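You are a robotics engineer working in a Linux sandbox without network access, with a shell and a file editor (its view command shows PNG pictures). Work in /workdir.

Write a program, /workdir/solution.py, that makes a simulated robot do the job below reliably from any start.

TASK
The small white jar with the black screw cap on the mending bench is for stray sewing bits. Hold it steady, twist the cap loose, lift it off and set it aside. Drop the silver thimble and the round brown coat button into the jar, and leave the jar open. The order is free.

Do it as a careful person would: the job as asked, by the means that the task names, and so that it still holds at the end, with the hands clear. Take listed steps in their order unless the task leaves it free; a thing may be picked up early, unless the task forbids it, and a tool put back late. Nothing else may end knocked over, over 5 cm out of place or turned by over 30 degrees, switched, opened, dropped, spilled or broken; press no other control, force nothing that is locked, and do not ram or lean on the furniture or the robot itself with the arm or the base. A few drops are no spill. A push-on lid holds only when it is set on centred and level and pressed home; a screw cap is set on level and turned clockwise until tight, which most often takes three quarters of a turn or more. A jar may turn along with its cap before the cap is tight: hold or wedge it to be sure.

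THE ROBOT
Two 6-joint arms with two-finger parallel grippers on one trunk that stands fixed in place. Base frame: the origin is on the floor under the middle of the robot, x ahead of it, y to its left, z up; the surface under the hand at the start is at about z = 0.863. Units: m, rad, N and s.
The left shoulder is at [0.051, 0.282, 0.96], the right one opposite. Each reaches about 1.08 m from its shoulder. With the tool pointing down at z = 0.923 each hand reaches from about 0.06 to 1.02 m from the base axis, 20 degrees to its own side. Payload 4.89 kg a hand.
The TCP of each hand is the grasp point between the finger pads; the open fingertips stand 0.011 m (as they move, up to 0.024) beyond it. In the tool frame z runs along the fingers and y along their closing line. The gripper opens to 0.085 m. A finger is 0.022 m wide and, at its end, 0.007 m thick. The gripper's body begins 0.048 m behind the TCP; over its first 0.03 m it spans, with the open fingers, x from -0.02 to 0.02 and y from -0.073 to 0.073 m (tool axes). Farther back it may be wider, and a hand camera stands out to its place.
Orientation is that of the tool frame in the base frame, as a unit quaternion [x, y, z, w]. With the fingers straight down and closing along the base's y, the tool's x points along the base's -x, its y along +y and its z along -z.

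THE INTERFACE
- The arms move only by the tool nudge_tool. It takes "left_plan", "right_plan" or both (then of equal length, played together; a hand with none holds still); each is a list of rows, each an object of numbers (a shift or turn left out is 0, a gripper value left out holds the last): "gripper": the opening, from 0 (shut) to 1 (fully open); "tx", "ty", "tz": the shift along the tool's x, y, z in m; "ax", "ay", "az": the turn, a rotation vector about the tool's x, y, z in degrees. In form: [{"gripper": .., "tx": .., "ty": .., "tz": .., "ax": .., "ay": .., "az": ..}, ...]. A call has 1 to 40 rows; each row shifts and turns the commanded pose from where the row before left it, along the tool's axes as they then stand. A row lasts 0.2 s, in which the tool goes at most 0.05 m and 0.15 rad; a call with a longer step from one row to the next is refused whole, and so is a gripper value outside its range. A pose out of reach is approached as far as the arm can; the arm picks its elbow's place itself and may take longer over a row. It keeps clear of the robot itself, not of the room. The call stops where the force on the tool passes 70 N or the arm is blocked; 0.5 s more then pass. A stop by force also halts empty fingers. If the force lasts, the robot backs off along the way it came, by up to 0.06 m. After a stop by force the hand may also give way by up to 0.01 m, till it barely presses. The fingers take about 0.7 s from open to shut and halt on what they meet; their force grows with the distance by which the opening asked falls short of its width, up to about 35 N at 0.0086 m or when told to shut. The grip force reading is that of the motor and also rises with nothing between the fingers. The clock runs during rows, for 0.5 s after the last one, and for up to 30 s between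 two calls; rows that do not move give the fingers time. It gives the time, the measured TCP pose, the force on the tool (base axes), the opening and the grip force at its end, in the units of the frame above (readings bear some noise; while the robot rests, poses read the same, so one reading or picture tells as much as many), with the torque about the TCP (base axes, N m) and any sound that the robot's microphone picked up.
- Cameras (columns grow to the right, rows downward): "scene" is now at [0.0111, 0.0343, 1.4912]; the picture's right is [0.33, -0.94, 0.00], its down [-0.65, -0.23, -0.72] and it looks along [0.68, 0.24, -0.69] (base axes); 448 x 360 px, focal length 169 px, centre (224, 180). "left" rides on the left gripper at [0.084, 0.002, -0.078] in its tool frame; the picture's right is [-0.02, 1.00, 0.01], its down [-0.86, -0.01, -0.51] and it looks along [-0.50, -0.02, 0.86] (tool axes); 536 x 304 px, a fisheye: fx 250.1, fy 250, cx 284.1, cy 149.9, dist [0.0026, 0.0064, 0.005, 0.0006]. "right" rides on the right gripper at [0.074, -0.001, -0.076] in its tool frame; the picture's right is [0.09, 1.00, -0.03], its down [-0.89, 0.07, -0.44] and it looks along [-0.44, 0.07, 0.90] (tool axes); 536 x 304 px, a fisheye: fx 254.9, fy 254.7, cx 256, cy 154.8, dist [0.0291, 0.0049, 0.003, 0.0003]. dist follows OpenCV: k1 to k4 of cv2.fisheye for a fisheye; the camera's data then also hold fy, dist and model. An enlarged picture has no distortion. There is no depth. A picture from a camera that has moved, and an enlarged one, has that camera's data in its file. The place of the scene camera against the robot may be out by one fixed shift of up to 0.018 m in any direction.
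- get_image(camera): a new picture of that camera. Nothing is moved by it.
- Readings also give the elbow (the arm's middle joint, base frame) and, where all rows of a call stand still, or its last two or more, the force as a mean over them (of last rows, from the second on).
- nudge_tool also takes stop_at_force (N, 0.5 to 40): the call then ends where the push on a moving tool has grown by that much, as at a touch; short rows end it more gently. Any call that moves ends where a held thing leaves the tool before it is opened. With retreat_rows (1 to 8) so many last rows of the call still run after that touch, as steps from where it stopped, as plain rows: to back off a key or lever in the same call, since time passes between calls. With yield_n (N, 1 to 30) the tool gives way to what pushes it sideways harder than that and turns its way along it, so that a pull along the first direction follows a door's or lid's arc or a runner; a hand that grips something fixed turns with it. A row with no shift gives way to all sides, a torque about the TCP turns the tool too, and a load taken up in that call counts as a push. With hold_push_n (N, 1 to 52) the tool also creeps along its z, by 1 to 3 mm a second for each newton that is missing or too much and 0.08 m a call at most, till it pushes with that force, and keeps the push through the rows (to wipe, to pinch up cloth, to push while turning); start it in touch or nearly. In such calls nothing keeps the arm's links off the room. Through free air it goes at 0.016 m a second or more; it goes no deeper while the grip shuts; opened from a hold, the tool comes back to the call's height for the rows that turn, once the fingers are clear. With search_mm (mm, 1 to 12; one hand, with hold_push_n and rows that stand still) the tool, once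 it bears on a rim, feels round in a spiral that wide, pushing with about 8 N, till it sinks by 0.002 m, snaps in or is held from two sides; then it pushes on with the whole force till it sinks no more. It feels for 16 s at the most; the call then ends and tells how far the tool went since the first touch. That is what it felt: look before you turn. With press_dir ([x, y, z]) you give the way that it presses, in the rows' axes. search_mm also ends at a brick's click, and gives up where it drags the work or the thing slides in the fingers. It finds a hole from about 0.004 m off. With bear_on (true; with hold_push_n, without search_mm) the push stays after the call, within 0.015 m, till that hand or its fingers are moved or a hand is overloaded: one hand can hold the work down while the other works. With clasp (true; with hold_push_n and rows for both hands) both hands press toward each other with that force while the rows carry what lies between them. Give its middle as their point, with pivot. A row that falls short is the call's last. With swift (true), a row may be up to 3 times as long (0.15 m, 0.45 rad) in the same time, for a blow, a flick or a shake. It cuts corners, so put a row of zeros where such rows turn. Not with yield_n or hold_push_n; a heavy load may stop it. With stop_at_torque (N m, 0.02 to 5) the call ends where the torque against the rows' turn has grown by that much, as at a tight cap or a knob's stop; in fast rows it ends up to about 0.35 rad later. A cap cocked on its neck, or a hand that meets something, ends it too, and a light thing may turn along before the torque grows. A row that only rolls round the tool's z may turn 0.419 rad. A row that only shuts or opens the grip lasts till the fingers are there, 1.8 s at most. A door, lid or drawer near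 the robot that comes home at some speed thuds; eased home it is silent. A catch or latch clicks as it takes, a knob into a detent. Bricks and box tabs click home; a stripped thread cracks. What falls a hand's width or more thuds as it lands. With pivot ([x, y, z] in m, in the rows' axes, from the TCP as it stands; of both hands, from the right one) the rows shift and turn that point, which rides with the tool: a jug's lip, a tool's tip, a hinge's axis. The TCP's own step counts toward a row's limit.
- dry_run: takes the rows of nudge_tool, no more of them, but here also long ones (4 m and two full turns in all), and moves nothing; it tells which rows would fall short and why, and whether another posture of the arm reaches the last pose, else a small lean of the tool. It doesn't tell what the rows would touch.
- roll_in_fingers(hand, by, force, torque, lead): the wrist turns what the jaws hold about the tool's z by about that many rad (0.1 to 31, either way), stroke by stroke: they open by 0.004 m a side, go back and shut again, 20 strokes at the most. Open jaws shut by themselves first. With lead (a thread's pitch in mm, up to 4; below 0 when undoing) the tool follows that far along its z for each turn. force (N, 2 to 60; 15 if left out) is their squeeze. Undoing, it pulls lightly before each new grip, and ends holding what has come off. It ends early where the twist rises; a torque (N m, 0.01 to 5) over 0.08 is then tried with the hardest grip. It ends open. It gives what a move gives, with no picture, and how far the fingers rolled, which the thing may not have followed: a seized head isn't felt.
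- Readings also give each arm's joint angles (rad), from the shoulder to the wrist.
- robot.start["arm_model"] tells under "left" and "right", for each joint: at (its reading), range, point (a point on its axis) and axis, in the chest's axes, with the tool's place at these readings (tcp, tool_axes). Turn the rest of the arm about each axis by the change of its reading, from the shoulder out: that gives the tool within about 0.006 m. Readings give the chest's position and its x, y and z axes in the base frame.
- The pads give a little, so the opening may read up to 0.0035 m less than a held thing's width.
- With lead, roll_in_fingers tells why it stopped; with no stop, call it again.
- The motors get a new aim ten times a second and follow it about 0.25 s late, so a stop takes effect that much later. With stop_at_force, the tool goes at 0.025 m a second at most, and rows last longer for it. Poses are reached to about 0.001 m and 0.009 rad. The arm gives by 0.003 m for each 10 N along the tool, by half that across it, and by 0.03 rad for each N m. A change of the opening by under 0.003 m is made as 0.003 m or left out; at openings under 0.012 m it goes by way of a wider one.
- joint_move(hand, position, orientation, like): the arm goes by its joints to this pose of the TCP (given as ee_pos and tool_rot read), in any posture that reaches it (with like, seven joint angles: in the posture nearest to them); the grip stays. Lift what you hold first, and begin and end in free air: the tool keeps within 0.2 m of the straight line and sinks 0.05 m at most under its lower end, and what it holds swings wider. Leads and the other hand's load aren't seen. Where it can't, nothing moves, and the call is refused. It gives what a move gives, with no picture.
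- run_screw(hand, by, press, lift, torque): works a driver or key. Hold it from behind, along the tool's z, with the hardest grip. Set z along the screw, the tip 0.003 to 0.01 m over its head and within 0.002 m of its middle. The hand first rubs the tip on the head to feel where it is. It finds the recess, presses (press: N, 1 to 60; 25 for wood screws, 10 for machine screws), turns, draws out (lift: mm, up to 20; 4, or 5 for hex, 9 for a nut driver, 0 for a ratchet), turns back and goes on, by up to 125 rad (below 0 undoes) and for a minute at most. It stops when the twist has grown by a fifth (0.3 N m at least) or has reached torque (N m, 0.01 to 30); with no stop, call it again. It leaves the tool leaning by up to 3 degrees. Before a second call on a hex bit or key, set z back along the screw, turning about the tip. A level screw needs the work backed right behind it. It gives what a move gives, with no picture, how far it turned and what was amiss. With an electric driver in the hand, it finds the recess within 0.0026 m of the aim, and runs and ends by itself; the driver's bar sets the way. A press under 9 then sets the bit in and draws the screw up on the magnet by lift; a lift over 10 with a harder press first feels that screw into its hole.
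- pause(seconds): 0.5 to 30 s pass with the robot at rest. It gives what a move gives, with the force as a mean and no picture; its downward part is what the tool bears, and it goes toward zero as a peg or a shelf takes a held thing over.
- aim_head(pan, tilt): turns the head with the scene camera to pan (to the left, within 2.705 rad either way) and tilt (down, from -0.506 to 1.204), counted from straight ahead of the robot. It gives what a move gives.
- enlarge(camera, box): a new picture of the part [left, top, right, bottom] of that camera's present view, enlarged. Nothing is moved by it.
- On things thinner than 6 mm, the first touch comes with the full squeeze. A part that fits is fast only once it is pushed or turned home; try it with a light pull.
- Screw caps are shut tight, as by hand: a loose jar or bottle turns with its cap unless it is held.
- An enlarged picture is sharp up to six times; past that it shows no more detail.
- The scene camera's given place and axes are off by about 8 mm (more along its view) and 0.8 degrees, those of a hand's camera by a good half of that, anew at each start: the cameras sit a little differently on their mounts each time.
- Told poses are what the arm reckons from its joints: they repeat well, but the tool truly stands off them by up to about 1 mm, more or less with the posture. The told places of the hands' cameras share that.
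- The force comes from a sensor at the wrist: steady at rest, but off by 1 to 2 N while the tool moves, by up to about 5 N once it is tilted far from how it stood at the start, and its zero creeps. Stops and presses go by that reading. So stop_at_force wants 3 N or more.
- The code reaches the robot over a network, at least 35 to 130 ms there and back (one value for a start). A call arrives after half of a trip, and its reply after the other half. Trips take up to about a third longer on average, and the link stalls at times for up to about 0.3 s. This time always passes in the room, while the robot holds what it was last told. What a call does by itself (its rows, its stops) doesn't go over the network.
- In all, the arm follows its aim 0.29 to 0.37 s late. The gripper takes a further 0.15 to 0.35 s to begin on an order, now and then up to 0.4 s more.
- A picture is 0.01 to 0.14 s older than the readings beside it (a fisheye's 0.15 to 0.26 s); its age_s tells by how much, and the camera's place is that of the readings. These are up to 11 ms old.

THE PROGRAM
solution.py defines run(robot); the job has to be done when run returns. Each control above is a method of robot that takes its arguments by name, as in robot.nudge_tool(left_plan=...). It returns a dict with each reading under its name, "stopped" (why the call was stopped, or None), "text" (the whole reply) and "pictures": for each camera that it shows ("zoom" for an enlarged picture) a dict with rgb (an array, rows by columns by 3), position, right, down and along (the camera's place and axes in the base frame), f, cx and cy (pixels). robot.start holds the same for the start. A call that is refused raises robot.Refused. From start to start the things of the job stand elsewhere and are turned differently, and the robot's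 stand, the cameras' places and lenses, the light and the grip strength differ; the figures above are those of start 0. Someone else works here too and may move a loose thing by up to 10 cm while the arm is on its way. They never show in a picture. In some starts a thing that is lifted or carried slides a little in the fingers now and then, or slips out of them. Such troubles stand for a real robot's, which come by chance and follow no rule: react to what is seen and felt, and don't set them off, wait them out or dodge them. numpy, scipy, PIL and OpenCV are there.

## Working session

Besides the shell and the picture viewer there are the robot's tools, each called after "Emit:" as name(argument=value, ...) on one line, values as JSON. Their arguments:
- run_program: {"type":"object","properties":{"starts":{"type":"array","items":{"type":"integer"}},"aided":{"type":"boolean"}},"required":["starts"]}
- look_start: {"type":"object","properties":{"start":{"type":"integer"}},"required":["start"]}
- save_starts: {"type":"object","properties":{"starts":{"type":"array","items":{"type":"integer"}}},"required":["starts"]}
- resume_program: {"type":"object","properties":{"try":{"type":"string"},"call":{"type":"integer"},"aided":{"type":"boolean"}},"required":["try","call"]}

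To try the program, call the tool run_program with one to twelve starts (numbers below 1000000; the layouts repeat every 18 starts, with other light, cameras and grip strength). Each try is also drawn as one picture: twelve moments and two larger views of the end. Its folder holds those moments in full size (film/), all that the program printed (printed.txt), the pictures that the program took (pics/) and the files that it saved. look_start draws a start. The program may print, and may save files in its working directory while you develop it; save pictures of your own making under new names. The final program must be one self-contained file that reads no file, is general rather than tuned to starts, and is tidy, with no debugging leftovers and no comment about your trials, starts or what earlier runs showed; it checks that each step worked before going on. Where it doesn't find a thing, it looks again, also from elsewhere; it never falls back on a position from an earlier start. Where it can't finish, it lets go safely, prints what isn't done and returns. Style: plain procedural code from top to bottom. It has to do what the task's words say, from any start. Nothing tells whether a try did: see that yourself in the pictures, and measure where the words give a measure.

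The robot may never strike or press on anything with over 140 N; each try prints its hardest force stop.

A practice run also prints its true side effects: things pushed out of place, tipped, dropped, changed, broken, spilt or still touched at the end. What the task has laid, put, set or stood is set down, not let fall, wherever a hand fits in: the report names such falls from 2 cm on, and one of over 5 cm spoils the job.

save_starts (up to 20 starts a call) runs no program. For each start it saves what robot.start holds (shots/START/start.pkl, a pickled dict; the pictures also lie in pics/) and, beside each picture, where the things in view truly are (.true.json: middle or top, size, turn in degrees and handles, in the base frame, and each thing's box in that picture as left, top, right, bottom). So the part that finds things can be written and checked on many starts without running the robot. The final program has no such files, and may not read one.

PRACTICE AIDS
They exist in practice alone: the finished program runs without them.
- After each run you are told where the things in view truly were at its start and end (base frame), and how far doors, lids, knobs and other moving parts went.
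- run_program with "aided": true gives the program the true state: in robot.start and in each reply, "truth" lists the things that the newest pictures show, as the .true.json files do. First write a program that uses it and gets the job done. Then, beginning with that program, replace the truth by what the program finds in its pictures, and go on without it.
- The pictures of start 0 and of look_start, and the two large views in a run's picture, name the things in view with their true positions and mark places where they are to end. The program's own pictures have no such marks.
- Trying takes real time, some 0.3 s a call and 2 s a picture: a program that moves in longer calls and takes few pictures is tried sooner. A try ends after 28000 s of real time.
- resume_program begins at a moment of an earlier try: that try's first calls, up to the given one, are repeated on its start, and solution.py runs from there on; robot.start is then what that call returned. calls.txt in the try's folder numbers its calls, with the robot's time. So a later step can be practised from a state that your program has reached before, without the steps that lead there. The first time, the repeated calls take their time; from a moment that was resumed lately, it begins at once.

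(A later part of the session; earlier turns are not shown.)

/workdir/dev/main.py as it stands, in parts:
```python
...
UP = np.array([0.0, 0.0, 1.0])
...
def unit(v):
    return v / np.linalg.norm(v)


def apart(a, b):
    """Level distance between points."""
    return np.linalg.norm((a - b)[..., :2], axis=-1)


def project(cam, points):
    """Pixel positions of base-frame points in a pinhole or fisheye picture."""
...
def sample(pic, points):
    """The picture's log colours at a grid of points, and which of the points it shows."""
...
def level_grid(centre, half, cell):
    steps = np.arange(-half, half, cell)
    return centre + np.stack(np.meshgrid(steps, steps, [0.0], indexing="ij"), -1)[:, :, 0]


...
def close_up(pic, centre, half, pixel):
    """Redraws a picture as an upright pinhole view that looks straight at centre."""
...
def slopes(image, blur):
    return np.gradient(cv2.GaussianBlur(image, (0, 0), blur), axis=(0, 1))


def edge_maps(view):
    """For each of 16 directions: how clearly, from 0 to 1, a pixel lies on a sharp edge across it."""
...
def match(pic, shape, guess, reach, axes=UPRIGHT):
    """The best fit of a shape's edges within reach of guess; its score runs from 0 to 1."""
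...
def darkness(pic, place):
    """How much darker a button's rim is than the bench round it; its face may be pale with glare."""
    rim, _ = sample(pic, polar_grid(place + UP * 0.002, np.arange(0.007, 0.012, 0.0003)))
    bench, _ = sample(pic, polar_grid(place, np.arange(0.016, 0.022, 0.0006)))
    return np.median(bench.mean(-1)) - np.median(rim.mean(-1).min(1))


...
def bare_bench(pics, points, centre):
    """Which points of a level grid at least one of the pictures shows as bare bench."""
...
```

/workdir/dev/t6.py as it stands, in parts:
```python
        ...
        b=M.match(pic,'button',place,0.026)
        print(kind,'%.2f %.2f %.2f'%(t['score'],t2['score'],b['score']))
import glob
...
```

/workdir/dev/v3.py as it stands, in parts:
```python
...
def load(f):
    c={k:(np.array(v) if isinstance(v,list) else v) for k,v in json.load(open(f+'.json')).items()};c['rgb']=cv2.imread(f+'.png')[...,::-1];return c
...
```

```bash
cd /workdir; cat dev/t2.py; cat dev/bench.py; cat dev/bench_make.py; cat dev/rep.py; ls runs
```

```text
import pickle,glob,sys,numpy as np,cv2
sys.path.insert(0,'dev')
import main as M
tiles=[]
for d in sorted(glob.glob('runs/009*')+glob.glob('runs/010*')):
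    for e in pickle.load(open(d+'/keep.pkl','rb')):
        if e[0]=='inside':
            _,pic,jar,T=e
            im,_=M.sample(pic,M.level_grid(jar+M.UP*0.005,0.045,0.0005))
            tiles.append(np.clip(np.exp(im)-15,0,255).astype(np.uint8)[:180,:180])
while len(tiles)%7: tiles.append(tiles[0]*0)
cv2.imwrite('dev/m1.png',np.vstack([np.hstack(tiles[i:i+7]) for i in range(0,len(tiles),7)])[...,::-1])
tiles=[]
for d in ('runs/012_start0','runs/012_start3'):
    for cam,pic,place,t in pickle.load(open(d+'/lying.pkl','rb')):
        if t['tilt']==0 or pic is None: continue
        f=M.match(pic,'thimble',place,0.012,M.ANY_WAY_UP)
        u=M.match(pic,'thimble',place,0.012)
        r=[M.match(pic,o,f['place'],0.008)['score'] for o in ('button','bobbin')]
        print(cam,t['tilt'],'%.2f up %.2f'%(f['score'],u['score']),np.round(r,2),np.round((f['place']-place)[:2]*1000),round((np.degrees(np.arctan2(f['axis'][1],f['axis'][0]))-t['yaw']+90+180)%360-180))
        v=M.close_up(pic,place+M.UP*0.008,0.02,0.0003)
        tiles.append(np.clip(np.exp(v['image'])-15,0,255).astype(np.uint8))
while len(tiles)%9: tiles.append(tiles[0]*0)
cv2.imwrite('dev/m2.png',np.vstack([np.hstack(tiles[i:i+9]) for i in range(0,len(tiles),9)])[...,::-1])
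import pickle,sys,numpy as np,cv2,time
sys.path.insert(0,'dev')
import main as M
from multiprocessing import Pool
cv2.setNumThreads(1)
UP=M.UP
B=pickle.load(open('dev/B.pkl','rb'))
o=M.outline
def outline(view,parts):
    if len(parts)==2 and len(parts[0])==192:
        return np.vstack([o(view,parts)[len(o(view,parts[:1])):],o(view,parts[::-1])[len(o(view,parts[1:])):]])
    return o(view,parts)
M.outline=outline
HULL=M.SHAPES['thimble']
TWO=[[(0.0025,0.0083),(0.0158,0.0068),(0.0183,0.0056),(0.0194,0.003)],[(0.0002,0.0093),(0.0025,0.0093)]]
H2=[[(0.0003,0.009),(0.0158,0.0068),(0.0183,0.0056),(0.0194,0.003)]]
H3=[[(0.0003,0.0087),(0.0158,0.0068),(0.0183,0.0056),(0.0194,0.003)]]
H4=[[(0.0003,0.0091),(0.016,0.0063),(0.0185,0.0052),(0.0196,0.003)]]
TW2=[[(0.0025,0.0083),(0.016,0.0064),(0.0185,0.0052),(0.0196,0.003)],[(0.0002,0.0092),(0.0028,0.0092)]]
M.ANY_WAY_UP=[UP,-UP]+[M.unit(np.array([np.cos(a),np.sin(a),-0.14])) for a in np.radians(np.arange(0,360,10))]
def make(k,t0,t1,s2=3.0):
    def edge_maps(view):
        fine=np.array(np.gradient(cv2.GaussianBlur(view["image"], (0, 0), 1.0), axis=(0, 1)))
        soft=np.hypot(*np.gradient(cv2.GaussianBlur(view["image"], (0, 0), s2), axis=(0, 1))).max(-1)
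        gy,gx=fine
        channel = np.argmax(gx ** 2 + gy ** 2, -1)[..., None]
        gx, gy = (np.take_along_axis(g, channel, -1)[..., 0] for g in (gx, gy))
        size = np.hypot(gx, gy) + 1e-6
        ridge = size / cv2.dilate(size, np.ones((3, 3))) * np.clip((size -k*soft- t0) / t1, 0, 1) * view["shown"]
        return [ridge * cv2.pow((gx * np.cos(a) + gy * np.sin(a)) / size, 8) for a in np.arange(16, dtype=np.float32) * np.float32(np.pi / 16)]
    return edge_maps
def one(i):
    kind,cam,pic,place,reach=B[i]
    t=M.match(pic,'thimble',place,reach,M.ANY_WAY_UP)
    r=max(M.match(pic,s,t['place'],0.008)['score'] for s in('button','bobbin'))
    b=M.match(pic,'button',place,reach)
    return t['score'],t['score']-r,b['score']
for v in sys.argv[1:]:
    shape,*a=eval(v)
    M.SHAPES['thimble']=shape; M.edge_maps=make(*a)
    t0=time.time()
    with Pool(2) as p: R=np.array(p.map(one,range(len(B)),4))
    K=np.array([b[0] for b in B])
    print('==',v,round(time.time()-t0))
    lo=lambda x:np.sort(x)[:4].round(2); hi=lambda x:np.sort(x)[::-1][:4].round(2)
    for k in('thimble','lying'): print(' ',k,'low',lo(R[K==k,0]),'med %.2f'%np.median(R[K==k,0]),'margin',lo(R[K==k,1]))
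    neg=np.isin(K,('junk','bobbin','button','white'))
    print('  neg high (margin>0)',hi(R[neg&(R[:,1]>0.0),0]),'all',hi(R[neg,0]))
    print('  inside thimble low',lo(R[np.isin(K,('in_both','in_thimble')),0]),'neg',hi(R[K=='in_button',0]))
    print('  button low',lo(R[K=='button',2]),'neg',hi(R[np.isin(K,('junk','lying')),2]),'inside',lo(R[K=='in_button',2]),hi(R[K=='in_thimble',2]))
    np.save('dev/R.npy',R)
import pickle,glob,sys,numpy as np
sys.path.insert(0,'dev')
import main as M
UP=M.UP
B=[]
D=pickle.load(open('dev/D.pkl','rb'))
for i,x in enumerate(D):
    if x['n'] in('thimble','button','bobbin') and x['m']['score']>0.5: B.append((x['n'] if not (x['n']=='button' and x['white']) else 'white',x['cam'],x['pic'],x['m']['place'],0.012))
for d in ('runs/012_start0','runs/012_start3'):
    for cam,pic,place,t in pickle.load(open(d+'/lying.pkl','rb')):
        if t['tilt'] and pic is not None: B.append(('lying',cam,pic,place,0.02))
for d in sorted(glob.glob('runs/009*')+glob.glob('runs/010*')):
    n=0
    for e in pickle.load(open(d+'/keep.pkl','rb')):
        if e[0]=='inside':
            _,pic,jar,T=e
            B.append(('in_both' if n else 'in_thimble' if d.endswith('start0') else 'in_button','hand',pic,jar+UP*0.004,0.025)); n+=1
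        else:
            _,(pic,name,guess,reach,axes),r,T=e
            known=[T['thimble'][0]]+[b[0] for b in T['buttons']]
            if r is None and min(M.apart(np.array(k),guess) for k in known)>0.04: B.append(('junk','any',pic,guess,0.016))
rng=np.random.default_rng(0)
import collections
c=collections.Counter(b[0] for b in B); print(c)
lim=dict(thimble=40,button=40,white=12,bobbin=40,junk=110)
B=[b for b in B if rng.random()<lim.get(b[0],999)/c[b[0]]]
print(collections.Counter(b[0] for b in B))
pickle.dump(B,open('dev/B.pkl','wb'))
import sys,glob,re
for d in sorted(sum([glob.glob('runs/%s_*'%a if '_' not in a else 'runs/'+a) for a in sys.argv[1:]],[]), key=lambda s:(s[:8],int(s.split('start')[1]))):
    L=[l.rstrip() for l in open(d+'/printed.txt') if l.strip()]
    print('==',d)
    for l in L:
        s=l.strip()
        if re.search(r'^\d+ (feel_height|calibrate|hold_jar|unscrew|open_jar|look_closely|pick|drop_in|put_in_jar|look_for|look_inside|first_in_reach|set_down|fetch|tidy_cap) .*-> (False|None) ',s+' '): print('  ',s[:110])
        elif ' look_inside ' in s and '->' in s: print('  ',s[:80],[re.search(r'fit.(\w+ [\d.]+)',x).group(1) for x in L[L.index(l)-2:L.index(l)]])
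        elif 'out of reach' in s or 'heard' in s or ('stopped in' in s and 'as much as was asked' not in s) or 'fall short' in s or 'short of' in s:
            m=re.sub(r'p\[.*?w[\d.]+ ','',s)
            if m[-80:]!=globals().get('last'): print('  ',m[:200])
            last=m[-80:]
        elif re.match(r'Stopped|Not done|Done|cpu|Traceback|\w*Error',s): print('  ',s[:150])
002_start1
004_start9
005_start9
006_start9
007_start36
007_start37
007_start38
007_start39
007_start40
007_start41
007_start42
007_start44
007_start46
007_start47
007_start50
007_start52
008_start9
009_start9
010_start0
010_start1
010_start2
010_start3
010_start4
010_start5
010_start6
010_start7
010_start8
011_start0
012_start0
012_start3
013_start5
014_start0
014_start10
014_start11
014_start4
```

```bash
cd /workdir; cat > dev/t8.py <<'EOF'
import pickle,glob,sys,numpy as np,cv2
sys.path.insert(0,'dev')
import main as M
tiles=[]
for d in sorted(sum([glob.glob('runs/%s*'%a) for a in sys.argv[1:]],[])):
    for e in pickle.load(open(d+'/keep.pkl','rb')):
        if e[0]=='inside':
            _,pic,jar,T=e
            im,_=M.sample(pic,M.level_grid(jar+M.UP*0.005,0.04,0.0004))
            t=np.ascontiguousarray(np.clip(np.exp(im)-15,0,255).astype(np.uint8)[:200,:200])
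            cv2.putText(t,d[5:],(2,12),0,0.4,(255,255,0))
            tiles.append(t)
while len(tiles)%7: tiles.append(tiles[0]*0)
cv2.imwrite('dev/m1.png',np.vstack([np.hstack(tiles[i:i+7]) for i in range(0,len(tiles),7)])[...,::-1])
EOF
python dev/t8.py 009 010 014
```

```text
(no output)
```

View /workdir/dev/m1.png

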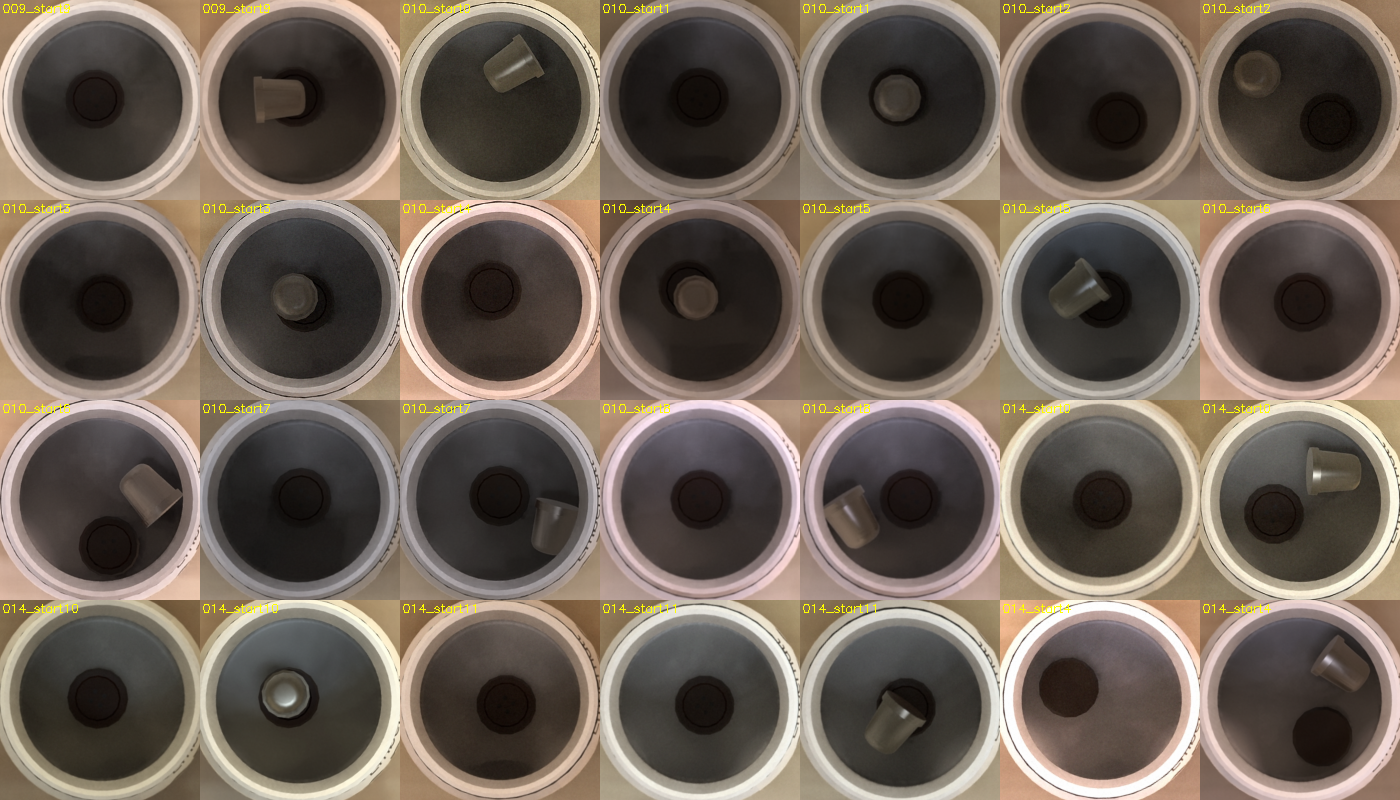

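```bash
cd /workdir; cat > dev/t9.py <<'EOF'
import pickle,glob,sys,numpy as np,cv2
sys.path.insert(0,'dev')
import main as M
from main import *
def contents(pic, floor):
    points = level_grid(floor, 0.03, 0.001)
    red = sample(pic, points)[0][..., 0]
    inside = apart(points, floor) < 0.029
    x, y, _ = ((points - floor)[inside] / 0.03).T
    terms = np.c_[x * 0 + 1, x, y, x * x, x * y, y * y]
    odd = red[inside] - np.median(red[inside])
    for n in (3,)*8+(6,)*4:
        w = 1 / (1 + (odd / 0.06) ** 2)
        odd = red[inside] - terms[:, :n] @ np.linalg.lstsq(terms[:, :n] * w[:, None], red[inside] * w, rcond=None)[0]
    m = np.zeros(red.shape, np.float32); m[inside] = odd
    k=np.ones((8,8))
    return m, cv2.erode(m,k).max(), cv2.erode(-m,k).max()
tiles=[]
for d in sorted(sum([glob.glob('runs/%s*'%a) for a in sys.argv[1:]],[])):
    for e in pickle.load(open(d+'/keep.pkl','rb')):
        if e[0]=='inside':
            _,pic,jar,T=e
            m,a,b=contents(pic,jar+UP*0.004)
            t=cv2.resize(np.clip(128+m*250,0,255).astype(np.uint8),(200,200),interpolation=0)
            t=np.dstack([t]*3).copy()
            cv2.putText(t,d[5:]+' %.2f %.2f'%(a,b),(2,12),0,0.45,(255,255,0))
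            tiles.append(t)
while len(tiles)%7: tiles.append(tiles[0]*0)
cv2.imwrite('dev/m1.png',np.vstack([np.hstack(tiles[i:i+7]) for i in range(0,len(tiles),7)])[...,::-1])
EOF
python dev/t9.py 009 010 014
```

```text
(no output)
```

View /workdir/dev/m1.png

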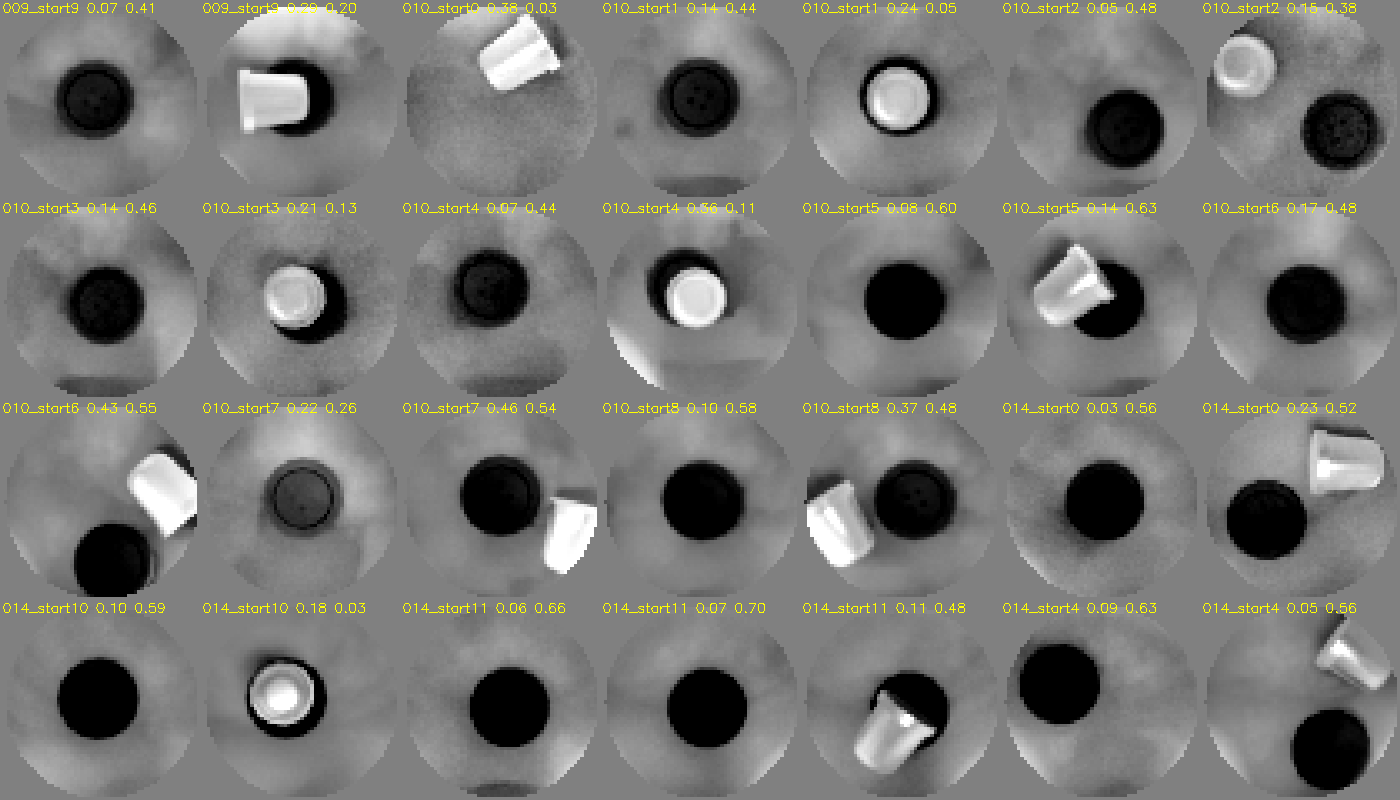

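```bash
cd /workdir; cat > dev/t9.py <<'EOF'
import pickle,glob,sys,numpy as np,cv2
sys.path.insert(0,'dev')
import main as M
from main import *
def contents(pic, floor):
    button = match(pic, "button", floor, 0.026)
    points = level_grid(floor, 0.032, 0.0005)
    image, shown = sample(pic, points)
    inside = apart(points, floor) < 0.028
    from_button = apart(points, button["place"])
    image = np.maximum(image, np.median(image[from_button < 0.016], axis=0)) if 0 else image
    ring = np.median(image[inside & (np.abs(from_button - 0.016) < 0.002)], axis=0)
    image = np.where((from_button < 0.012)[..., None], np.maximum(image, ring - 0.15), image)
    edges = np.max(edge_maps(dict(image=image, shown=inside & (np.abs(from_button - 0.012) > 0.002))), axis=0)
    return edges, edges.sum(), button["score"], darkness(pic, button["place"])
tiles=[]
for d in sorted(sum([glob.glob('runs/%s*'%a) for a in sys.argv[1:]],[])):
    for e in pickle.load(open(d+'/keep.pkl','rb')):
        if e[0]=='inside':
            _,pic,jar,T=e
            m,*a=contents(pic,jar+UP*0.004)
            t=cv2.resize(np.clip(m*250,0,255).astype(np.uint8),(200,200),interpolation=0)
            t=np.dstack([t]*3).copy()
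            cv2.putText(t,d[5:8]+d[14:]+' %.0f %.2f %.2f'%tuple(a),(2,12),0,0.45,(255,255,0))
            tiles.append(t)
while len(tiles)%7: tiles.append(tiles[0]*0)
cv2.imwrite('dev/m1.png',np.vstack([np.hstack(tiles[i:i+7]) for i in range(0,len(tiles),7)])[...,::-1])
EOF
python dev/t9.py 009 010 014
```

```text
(no output)
```

View /workdir/dev/m1.png

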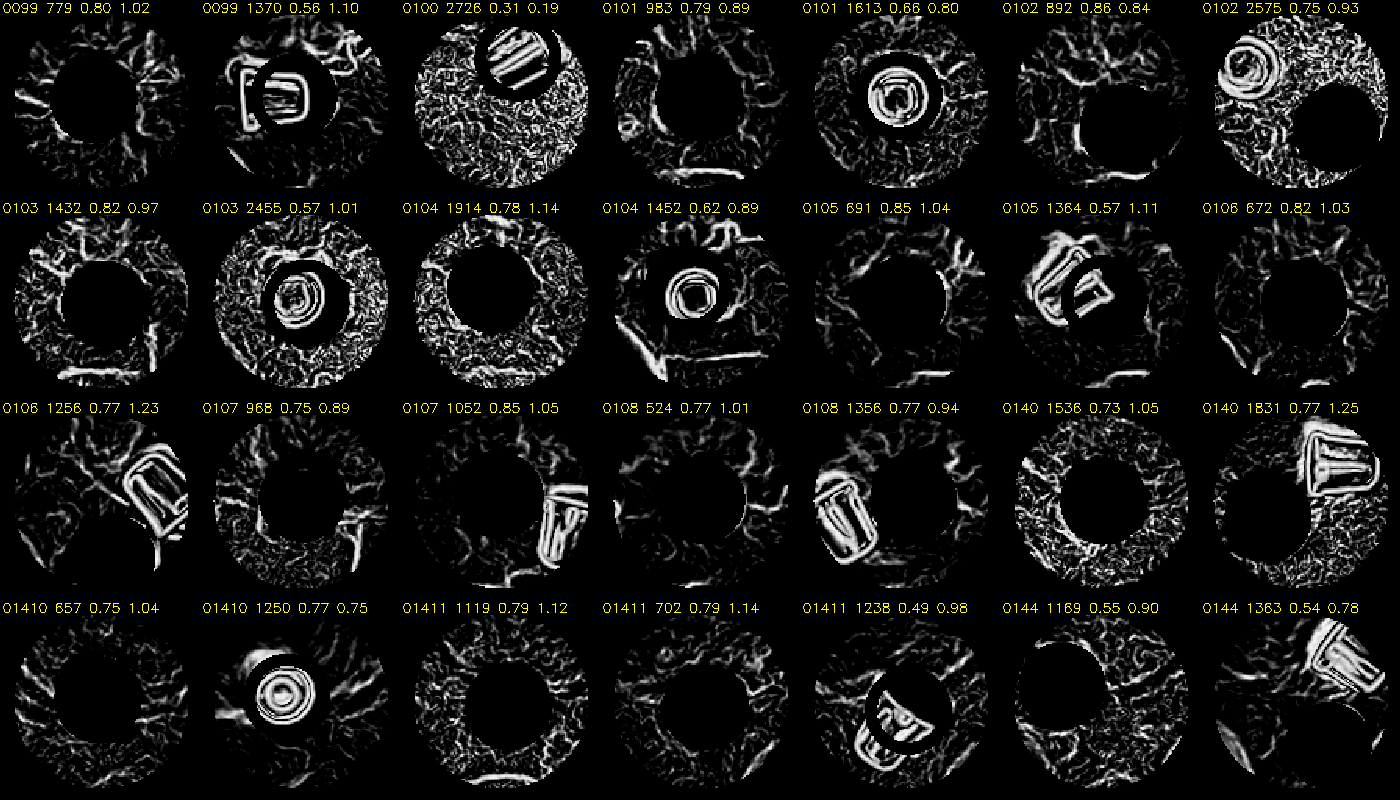

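```bash
cd /workdir; cat > dev/t9.py <<'EOF'
import pickle,glob,sys,numpy as np,cv2
sys.path.insert(0,'dev')
import main as M
from main import *
def contents(pic, floor):
    button = match(pic, "button", floor, 0.026)
    points = level_grid(floor, 0.032, 0.0005)
    image = sample(pic, points)[0].mean(-1)
    inside = apart(points, floor) < 0.028
    from_button = apart(points, button["place"])
    ring = np.median(image[inside & (np.abs(from_button - 0.016) < 0.002)], axis=0)
    image = np.where(from_button < 0.012, np.maximum(image, ring - 0.25), image)
    edges = np.hypot(*slopes(image,1.5))*(inside & (np.abs(from_button - 0.012) > 0.0025))
    return edges*15, (edges>0.025).sum(), (edges>0.035).sum(),(edges>0.045).sum()
tiles=[]
for d in sorted(sum([glob.glob('runs/%s*'%a) for a in sys.argv[1:]],[])):
    for e in pickle.load(open(d+'/keep.pkl','rb')):
        if e[0]=='inside':
            _,pic,jar,T=e
            m,*a=contents(pic,jar+UP*0.004)
            t=cv2.resize(np.clip(m*250,0,255).astype(np.uint8),(200,200),interpolation=0)
            t=np.dstack([t]*3).copy()
            cv2.putText(t,d[5:8]+d[14:]+' %.0f %.0f %.0f'%tuple(a),(2,12),0,0.45,(255,255,0))
            tiles.append(t)
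while len(tiles)%7: tiles.append(tiles[0]*0)
cv2.imwrite('dev/m1.png',np.vstack([np.hstack(tiles[i:i+7]) for i in range(0,len(tiles),7)])[...,::-1])
EOF
python dev/t9.py 009 010 014
```

```text
(no output)
```

View /workdir/dev/m1.png

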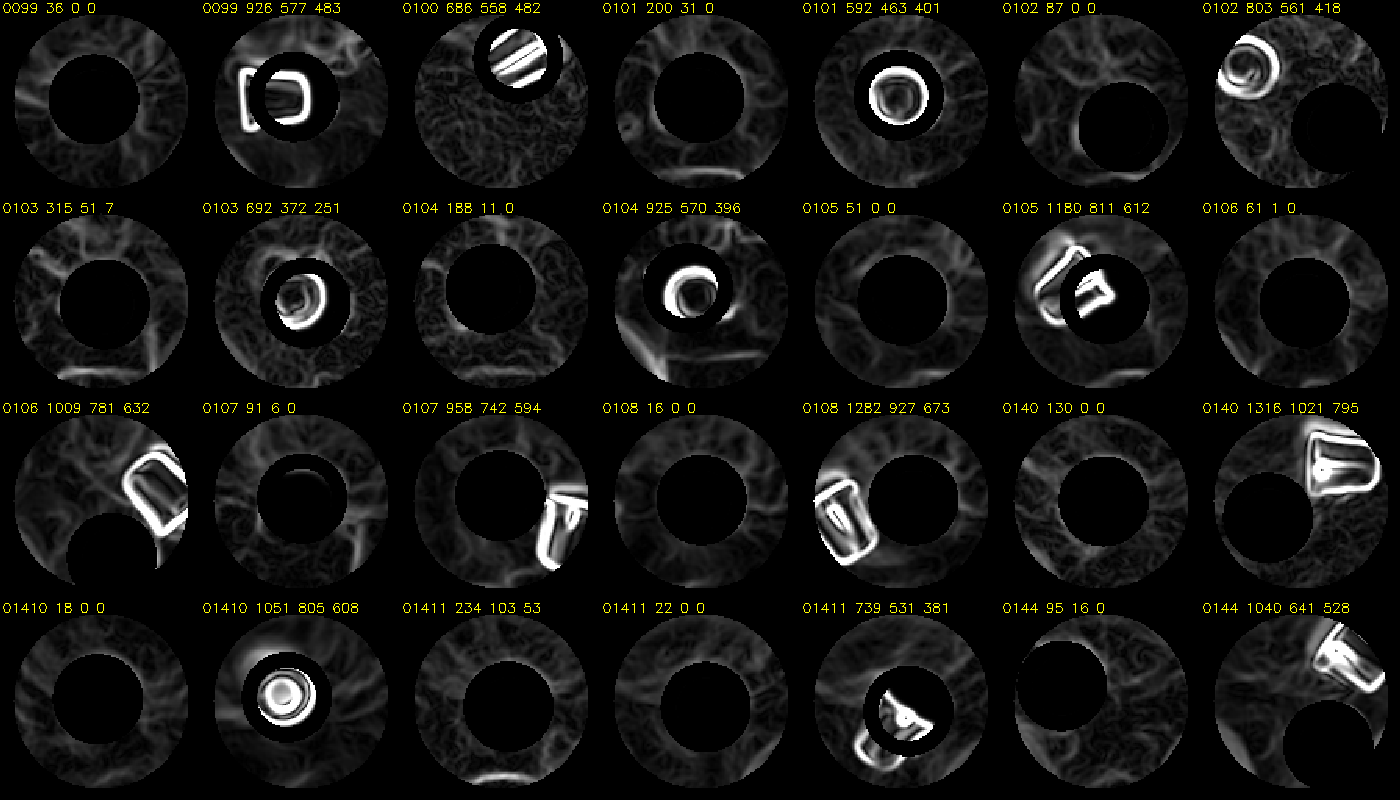

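```bash
cd /workdir; cat > dev/t9.py <<'EOF'
import pickle,glob,sys,numpy as np,cv2
sys.path.insert(0,'dev')
import main as M
from main import *
def contents(pic, floor):
    button = match(pic, "button", floor, 0.026)
    points = level_grid(floor, 0.032, 0.0005)
    edges = np.hypot(*slopes(sample(pic, points)[0].mean(-1),1.5))
    edges=edges*((apart(points, floor) < 0.028) & (np.abs(apart(points, button["place"]) - 0.012) > 0.0025))
    return [(edges>t).sum() for t in (0.045,0.055,0.065)],round(button['score'],2),round(darkness(pic,button['place']),2)
for d in sorted(sum([glob.glob('runs/%s*'%a) for a in sys.argv[1:]],[])):
    for e in pickle.load(open(d+'/keep.pkl','rb')):
        if e[0]=='inside':
            _,pic,jar,T=e
            a,b,c=contents(pic,jar+UP*0.004); print(d,np.array(a),b,c)
EOF
python dev/t9.py 009 010 014
cat > dev/t10.py <<'EOF'
import pickle,glob,sys,numpy as np,cv2
sys.path.insert(0,'dev')
from main import *
tiles=[]
for d in sorted(sum([glob.glob('runs/%s*'%a) for a in sys.argv[1:]],[])):
    for e in pickle.load(open(d+'/keep.pkl','rb')):
        if e[0]=='rec' and e[2]:
            _,(pic,name,guess,reach,fallen),r,T=e
            v=close_up(pic,r['place']+UP*0.008,0.04,0.0005)
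            t=np.ascontiguousarray(np.clip(np.exp(v['image'])-15,0,255).astype(np.uint8))
            cv2.putText(t,d[14:]+' %s %.2f'%(name[0],r['score']),(2,12),0,0.45,(255,255,0))
            cv2.putText(t,'%.2f %.2f'%tuple(r['place'][:2]),(2,155),0,0.45,(255,255,0))
            tiles.append(t)
while len(tiles)%9: tiles.append(tiles[0]*0)
cv2.imwrite('dev/m1.png',np.vstack([np.hstack(tiles[i:i+9]) for i in range(0,len(tiles),9)])[...,::-1])
EOF
python dev/t10.py 014
```

```text
runs/009_start9 [141  75  25] 0.8 1.02
runs/009_start9 [614 527 466] 0.56 1.1
runs/010_start0 [481 433 381] 0.31 0.19
runs/010_start1 [85 20  0] 0.79 0.89
runs/010_start1 [438 398 368] 0.66 0.8
runs/010_start2 [79  4  0] 0.86 0.84
runs/010_start2 [537 351 245] 0.75 0.93
runs/010_start3 [103  40  18] 0.82 0.97
runs/010_start3 [399 325 285] 0.57 1.01
runs/010_start4 [211  92  36] 0.78 1.14
runs/010_start4 [513 377 313] 0.62 0.89
runs/010_start5 [48 10  0] 0.85 1.04
runs/010_start5 [811 664 562] 0.57 1.11
runs/010_start6 [148  26   0] 0.82 1.03
runs/010_start6 [702 546 433] 0.77 1.23
runs/010_start7 [135  47  16] 0.75 0.89
runs/010_start7 [676 504 404] 0.85 1.05
runs/010_start8 [63  4  0] 0.77 1.01
runs/010_start8 [747 478 346] 0.77 0.94
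runs/014_start0 [124  55  14] 0.73 1.05
runs/014_start0 [982 643 417] 0.77 1.25
runs/014_start10 [129  66  29] 0.75 1.04
runs/014_start10 [659 538 442] 0.77 0.75
runs/014_start11 [95  7  0] 0.79 1.12
runs/014_start11 [94 33  0] 0.79 1.14
runs/014_start11 [637 533 439] 0.49 0.98
runs/014_start4 [0 0 0] 0.55 0.9
runs/014_start4 [528 411 335] 0.54 0.78
```

View /workdir/dev/m1.png

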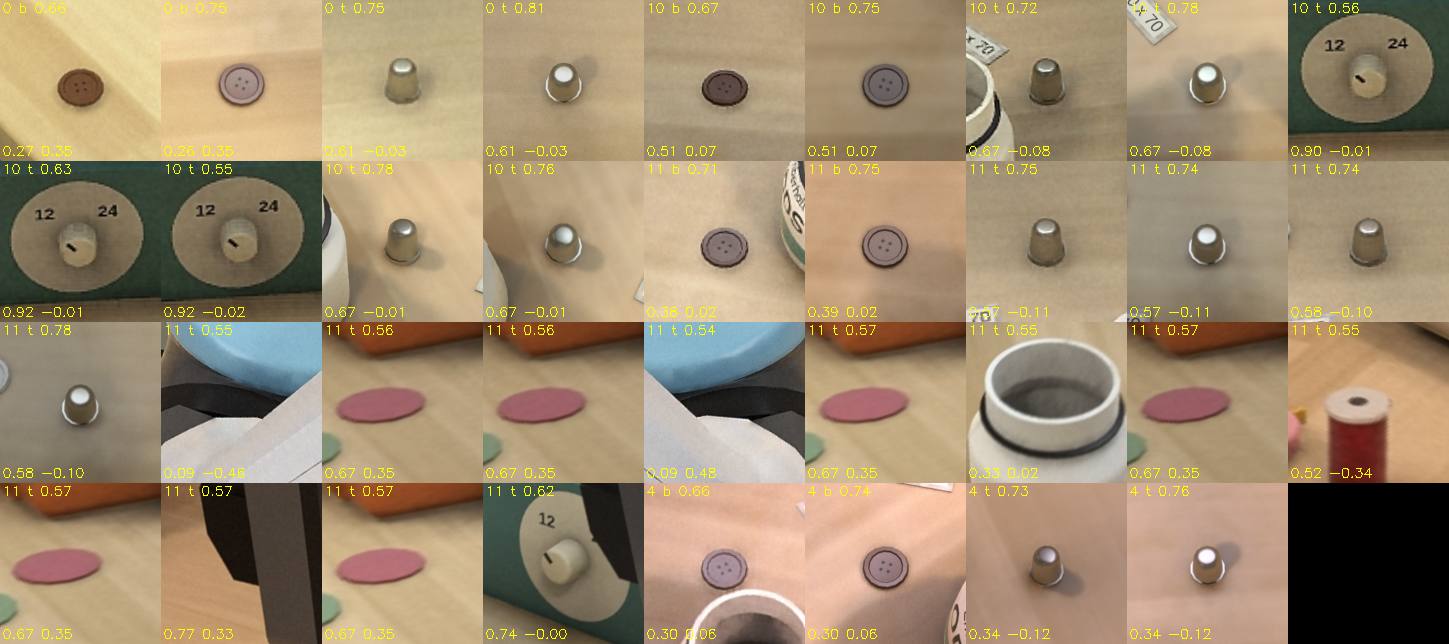

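```bash
cd /workdir; ls runs/014_start11/pics | head -30; ls runs/014_start11/pics | grep -v zoom | grep png | wc -l; ls runs/007_start36 runs/007_start36/pics | head -40; cat runs/014_start11/pics/$(ls runs/014_start11/pics | grep left.json | tail -1)
```

```text
000_left.json
000_left.png
000_right.json
000_right.png
000_scene.json
000_scene.png
003_scene.json
003_scene.png
006_scene.json
006_scene.png
007_zoom.json
007_zoom.png
010_zoom.json
010_zoom.png
018_zoom.json
018_zoom.png
021_zoom.json
021_zoom.png
023_zoom.json
023_zoom.png
026_zoom.json
026_zoom.png
030_zoom.json
030_zoom.png
032_zoom.json
032_zoom.png
035_zoom.json
035_zoom.png
037_zoom.json
037_zoom.png
53
runs/007_start36:
calls.txt
data.pkl
film
film.png
pics
printed.txt
solution.py

runs/007_start36/pics:
000_left.json
000_left.png
000_right.json
000_right.png
000_scene.json
000_scene.png
007_scene.json
007_scene.png
008_left.json
008_left.png
009_right.json
009_right.png
010_zoom.json
010_zoom.png
011_zoom.json
011_zoom.png
012_zoom.json
012_zoom.png
013_zoom.json
013_zoom.png
014_zoom.json
014_zoom.png
015_zoom.json
015_zoom.png
016_zoom.json
016_zoom.png
017_zoom.json
017_zoom.png
018_zoom.json
018_zoom.png
{"position": [0.2485, 0.316, 1.2428], "right": [0.0719, 0.9951, 0.0669], "down": [0.9533, -0.0882, 0.2886], "along": [0.2931, 0.043, -0.9551], "f": 241.9, "cx": 284.1, "cy": 145.7, "fy": 241.8, "dist": [0.0436, 0.0095, 0.0026, 0.0012], "model": "fisheye", "age_s": 0.2}
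```

```bash
cd /workdir; grep -n "look_for" runs/014_start10/printed.txt | cut -c1-150; grep -n "get_image" runs/014_start10/calls.txt | cut -c1-100 | tr '\n' ';'; python - <<'EOF'
import pickle
d=pickle.load(open('/workdir/runs/007_start36/data.pkl','rb'))
print(type(d), d.keys() if isinstance(d,dict) else (len(d),type(d[0])))
EOF
tail -30 runs/007_start36/solution.py
```

```text
165:    > look_for  scene button [ 0.5991 -0.0124  0.8496] False
193:    147 look_for  scene button [ 0.5991 -0.0124  0.8496] False -> fit(button 0.67 [0.5138 0.0653 0.8496]) 
248:    > look_for  scene thimble [ 0.5998 -0.0158  0.8496] False
271:    188 look_for  scene thimble [ 0.5998 -0.0158  0.8496] False -> fit(thimble 0.72 [ 0.6677 -0.0762  0.8496]) 
300:    > look_for  scene thimble [ 0.6677 -0.0762  0.8496] True
339:    219 look_for  scene thimble [ 0.6677 -0.0762  0.8496] True -> fit(thimble 0.56 [ 0.902  -0.0128  0.8496] axis [-0.99  0.   -0.14]) 
362:    > look_for  scene thimble [ 0.902  -0.0128  0.8496] True
367:    236 look_for  scene thimble [ 0.902  -0.0128  0.8496] True -> fit(thimble 0.63 [ 0.9228 -0.0146  0.8496] axis [ 0.98 -0.17 -0.14]) 
384:    > look_for  scene thimble [ 0.9228 -0.0146  0.8496] True
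389:    246 look_for  scene thimble [ 0.9228 -0.0146  0.8496] True -> fit(thimble 0.55 [ 0.9235 -0.0155  0.8496] axis [-0.98 -0.17 -0.14]) 
401:    > look_for  scene thimble [ 0.9235 -0.0155  0.8496] True
468:    246 look_for  scene thimble [ 0.9235 -0.0155  0.8496] True -> None 
469:    > look_for  right thimble [ 0.9235 -0.0155  0.8496] True
482:    246 look_for  right thimble [ 0.9235 -0.0155  0.8496] True -> fit(thimble 0.78 [ 0.669  -0.0098  0.8496]) 
3:3 2.3 s get_image;6:6 6.5 s get_image;44:44 69.5 s get_image;45:45 69.6 s get_image;79:79 146.9 s get_image;96:96 154.6 s get_image;97:97 154.7 s get_image;119:119 188.4 s get_image;134:134 195.7 s get_image;135:135 195.9 s get_image;147:147 218.8 s get_image;149:149 219.2 s get_image;188:188 236.6 s get_image;190:190 236.9 s get_image;208:208 246.5 s get_image;210:210 246.9 s get_image;224:224 248.4 s get_image;226:226 248.8 s get_image;260:260 256.6 s get_image;270:270 264.4 s get_image;271:271 264.5 s get_image;<class 'tuple'> (3, <class 'list'>)
        return dict(c,position=R@c['position']+p,**{k:R@c[k] for k in('right','down','along')})
    def zm(cam,t,half,tag):
        c=cur(cam);P=np.array(t['centre']);u,v=proj(c,P)[0];H,W=c['rgb'].shape[:2]
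        if not(5<u<W-5 and 5<v<H-5):return
        hp=max(half*c['f']/np.linalg.norm(P-c['position']),30 if cam=='scene' else 45)
        b=[int(max(0,u-hp)),int(max(0,v-hp)),int(min(W,u+hp)),int(min(H,v+hp))]
        try:r=note(robot.enlarge(camera=cam,box=b))
        except robot.Refused as e: print(e);return
        LOG.append((tag,'zoom',cam,t,r['pictures']['zoom'],r['truth']))
    def go(h,p,R):
        move(robot,h,p,R);upd(robot.pause(seconds=0.5))
    j=truth('odds jar')[0];J=np.array(j['centre']);z0=j['foot_top_z'][0];J[2]=z0
    upd(robot.aim_head(pan=0.0,tilt=0.9))
    go('left',J+[0.03,0.22,0.29],frame(180,75));go('right',J+[0.08,-0.2,0.29],frame(180,75))
    sc=wide('scene');wide('left');wide('right')
    zm('scene',j,0.1,'far');zm('right',j,0.1,'far')
    for dy in(-0.22,):zm('scene',dict(name='area',centre=J+[0.2,dy,0]),0.2,'far')
    small=[t for t in T if t['name'] in('thimble','coat button','empty bobbin')]
    for t in small:
        for cam in('scene','left' if t['name']=='coat button' else 'right'):zm(cam,t,0.04,'far')
    for t in sorted(small,key=lambda t:t['name'])+[j]:
        h='left' if t['centre'][1]>J[1]+0.1 else 'right'
        P=np.array(t['centre']);P[2]=z0
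        if h=='right' and pose('left')[0][1]<J[1]+0.3: go('left',J+[0.08,0.36,0.29],frame(180))
        go(h,P+[0,0,0.14 if t is j else 0.11],frame(180))
        if t['name']=='thimble':wide(h,'near')
        zm(h,t,0.06 if t is j else 0.035,'near')
        if h=='left':go(h,J+[0.08,0.36,0.29],frame(180))
        elif t['name']=='coat button':go(h,J+[0.08,-0.2,0.2],frame(180))
    pickle.dump((LOG,T,z0),open('data.pkl','wb'))
```

```bash
cd /workdir; cat > dev/t11.py <<'EOF'
import pickle,glob,sys,numpy as np,cv2,json
sys.path.insert(0,'dev')
from main import *
tiles=[]
for d in sorted(glob.glob('runs/007*')):
    LOG,T,z0=pickle.load(open(d+'/data.pkl','rb'))
    jar=np.array([t for t in T if t['name']=='odds jar'][0]['centre']); jar[2]=z0
    for e in LOG[:3]:
        pic=[x for x in e if isinstance(x,dict) and 'rgb' in x][0]
        points=level_grid(jar,0.55,0.003)
        bare=bare_bench([pic],points,jar)
        out=[]
        for t in T:
            if t['name'] in('thimble','coat button'):
                p=np.array(t['centre']); uv=project(pic,p)
                if (uv>0).all() and (uv<pic['rgb'].shape[1::-1]).all():
                    out.append('%s %.2f el%.2f'%(t['name'][0],bare[apart(points,p)<0.045].mean(),unit(pic['position']-p)[2]))
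        print(d[-2:],e[2] if isinstance(e[2],str) else e[:2],out)
        im=np.clip(np.exp(sample(pic,points)[0])-15,0,255); im[bare]=im[bare]*0.6+(0,100,0)
        tiles.append(cv2.resize(im[::-1,::-1].astype(np.uint8),(250,250),interpolation=cv2.INTER_AREA))
cv2.imwrite('dev/m1.png',np.vstack([np.hstack(tiles[i:i+6]) for i in range(0,24,6)])[...,::-1])
EOF
python dev/t11.py
```

```text
36 scene ['t 0.88 el0.71', 'c 0.74 el0.81', 'c 0.86 el0.73']
36 left ['t 0.36 el0.74', 'c 0.78 el0.92', 'c 0.08 el0.81']
36 right ['t 0.52 el0.83', 'c 0.74 el0.56', 'c 0.91 el0.81']
37 scene ['t 0.45 el0.85', 'c 0.75 el0.85', 'c 0.91 el0.80']
37 left ['t 0.68 el0.85', 'c 0.79 el0.88', 'c 0.74 el0.79']
37 right ['t 0.70 el0.89', 'c 0.67 el0.85', 'c 0.88 el0.87']
38 scene ['t 0.90 el0.80', 'c 0.86 el0.83', 'c 0.88 el0.83']
38 left ['t 0.85 el0.67', 'c 0.88 el0.93', 'c 0.34 el0.78']
38 right ['t 0.93 el0.92', 'c 0.85 el0.69', 'c 0.56 el0.86']
39 scene ['t 0.89 el0.81', 'c 0.86 el0.78', 'c 0.89 el0.82']
39 left ['t 0.81 el0.58', 'c 0.85 el0.93', 'c 0.55 el0.80']
39 right ['t 0.91 el0.95', 'c 0.85 el0.58', 'c 0.55 el0.85']
40 scene ['t 0.94 el0.86', 'c 0.65 el0.90', 'c 0.85 el0.85']
40 left ['t 0.86 el0.69', 'c 0.83 el0.87', 'c 0.77 el0.79']
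40 right ['t 0.94 el0.97', 'c 0.73 el0.86', 'c 0.82 el0.87']
41 scene ['t 0.85 el0.64', 'c 0.83 el0.77', 'c 0.94 el0.63']
41 left ['t 0.84 el0.71', 'c 0.57 el0.91', 'c 0.49 el0.83']
41 right ['t 0.94 el0.98', 'c 0.75 el0.57', 'c 0.90 el0.83']
42 scene ['t 0.61 el0.79', 'c 0.87 el0.80', 'c 0.89 el0.74']
42 left ['t 0.87 el0.83', 'c 0.87 el0.96', 'c 0.64 el0.77']
42 right ['t 0.90 el0.89', 'c 0.85 el0.67', 'c 0.63 el0.88']
44 scene ['t 0.90 el0.85', 'c 0.97 el0.90', 'c 0.96 el0.75']
44 left ['t 0.83 el0.67', 'c 0.84 el0.83', 'c 0.53 el0.82']
44 right ['t 0.91 el0.97', 'c 0.85 el0.89', 'c 0.96 el0.83']
46 scene ['t 0.81 el0.68', 'c 0.87 el0.78', 'c 0.75 el0.64']
46 left ['t 0.69 el0.79', 'c 0.85 el0.93', 'c 0.58 el0.79']
46 right ['t 0.92 el0.93', 'c 0.86 el0.78', 'c 0.62 el0.85']
47 scene ['t 0.84 el0.72', 'c 0.88 el0.85', 'c 0.87 el0.72']
47 left ['t 0.81 el0.73', 'c 0.76 el0.93', 'c 0.18 el0.76']
47 right ['t 0.92 el0.89', 'c 0.25 el0.83', 'c 0.65 el0.84']
50 scene ['t 0.90 el0.63', 'c 0.78 el0.68', 'c 0.62 el0.62']
50 left ['t 0.84 el0.54', 'c 0.85 el0.96', 'c 0.66 el0.80']
50 right ['t 0.89 el0.91', 'c 0.83 el0.58', 'c 0.76 el0.85']
52 scene ['t 0.56 el0.66', 'c 0.88 el0.81', 'c 0.88 el0.71']
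52 left ['t 0.72 el0.63', 'c 0.85 el0.94', 'c 0.26 el0.78']
52 right ['t 0.91 el0.89', 'c 0.63 el0.80', 'c 0.47 el0.85']
```

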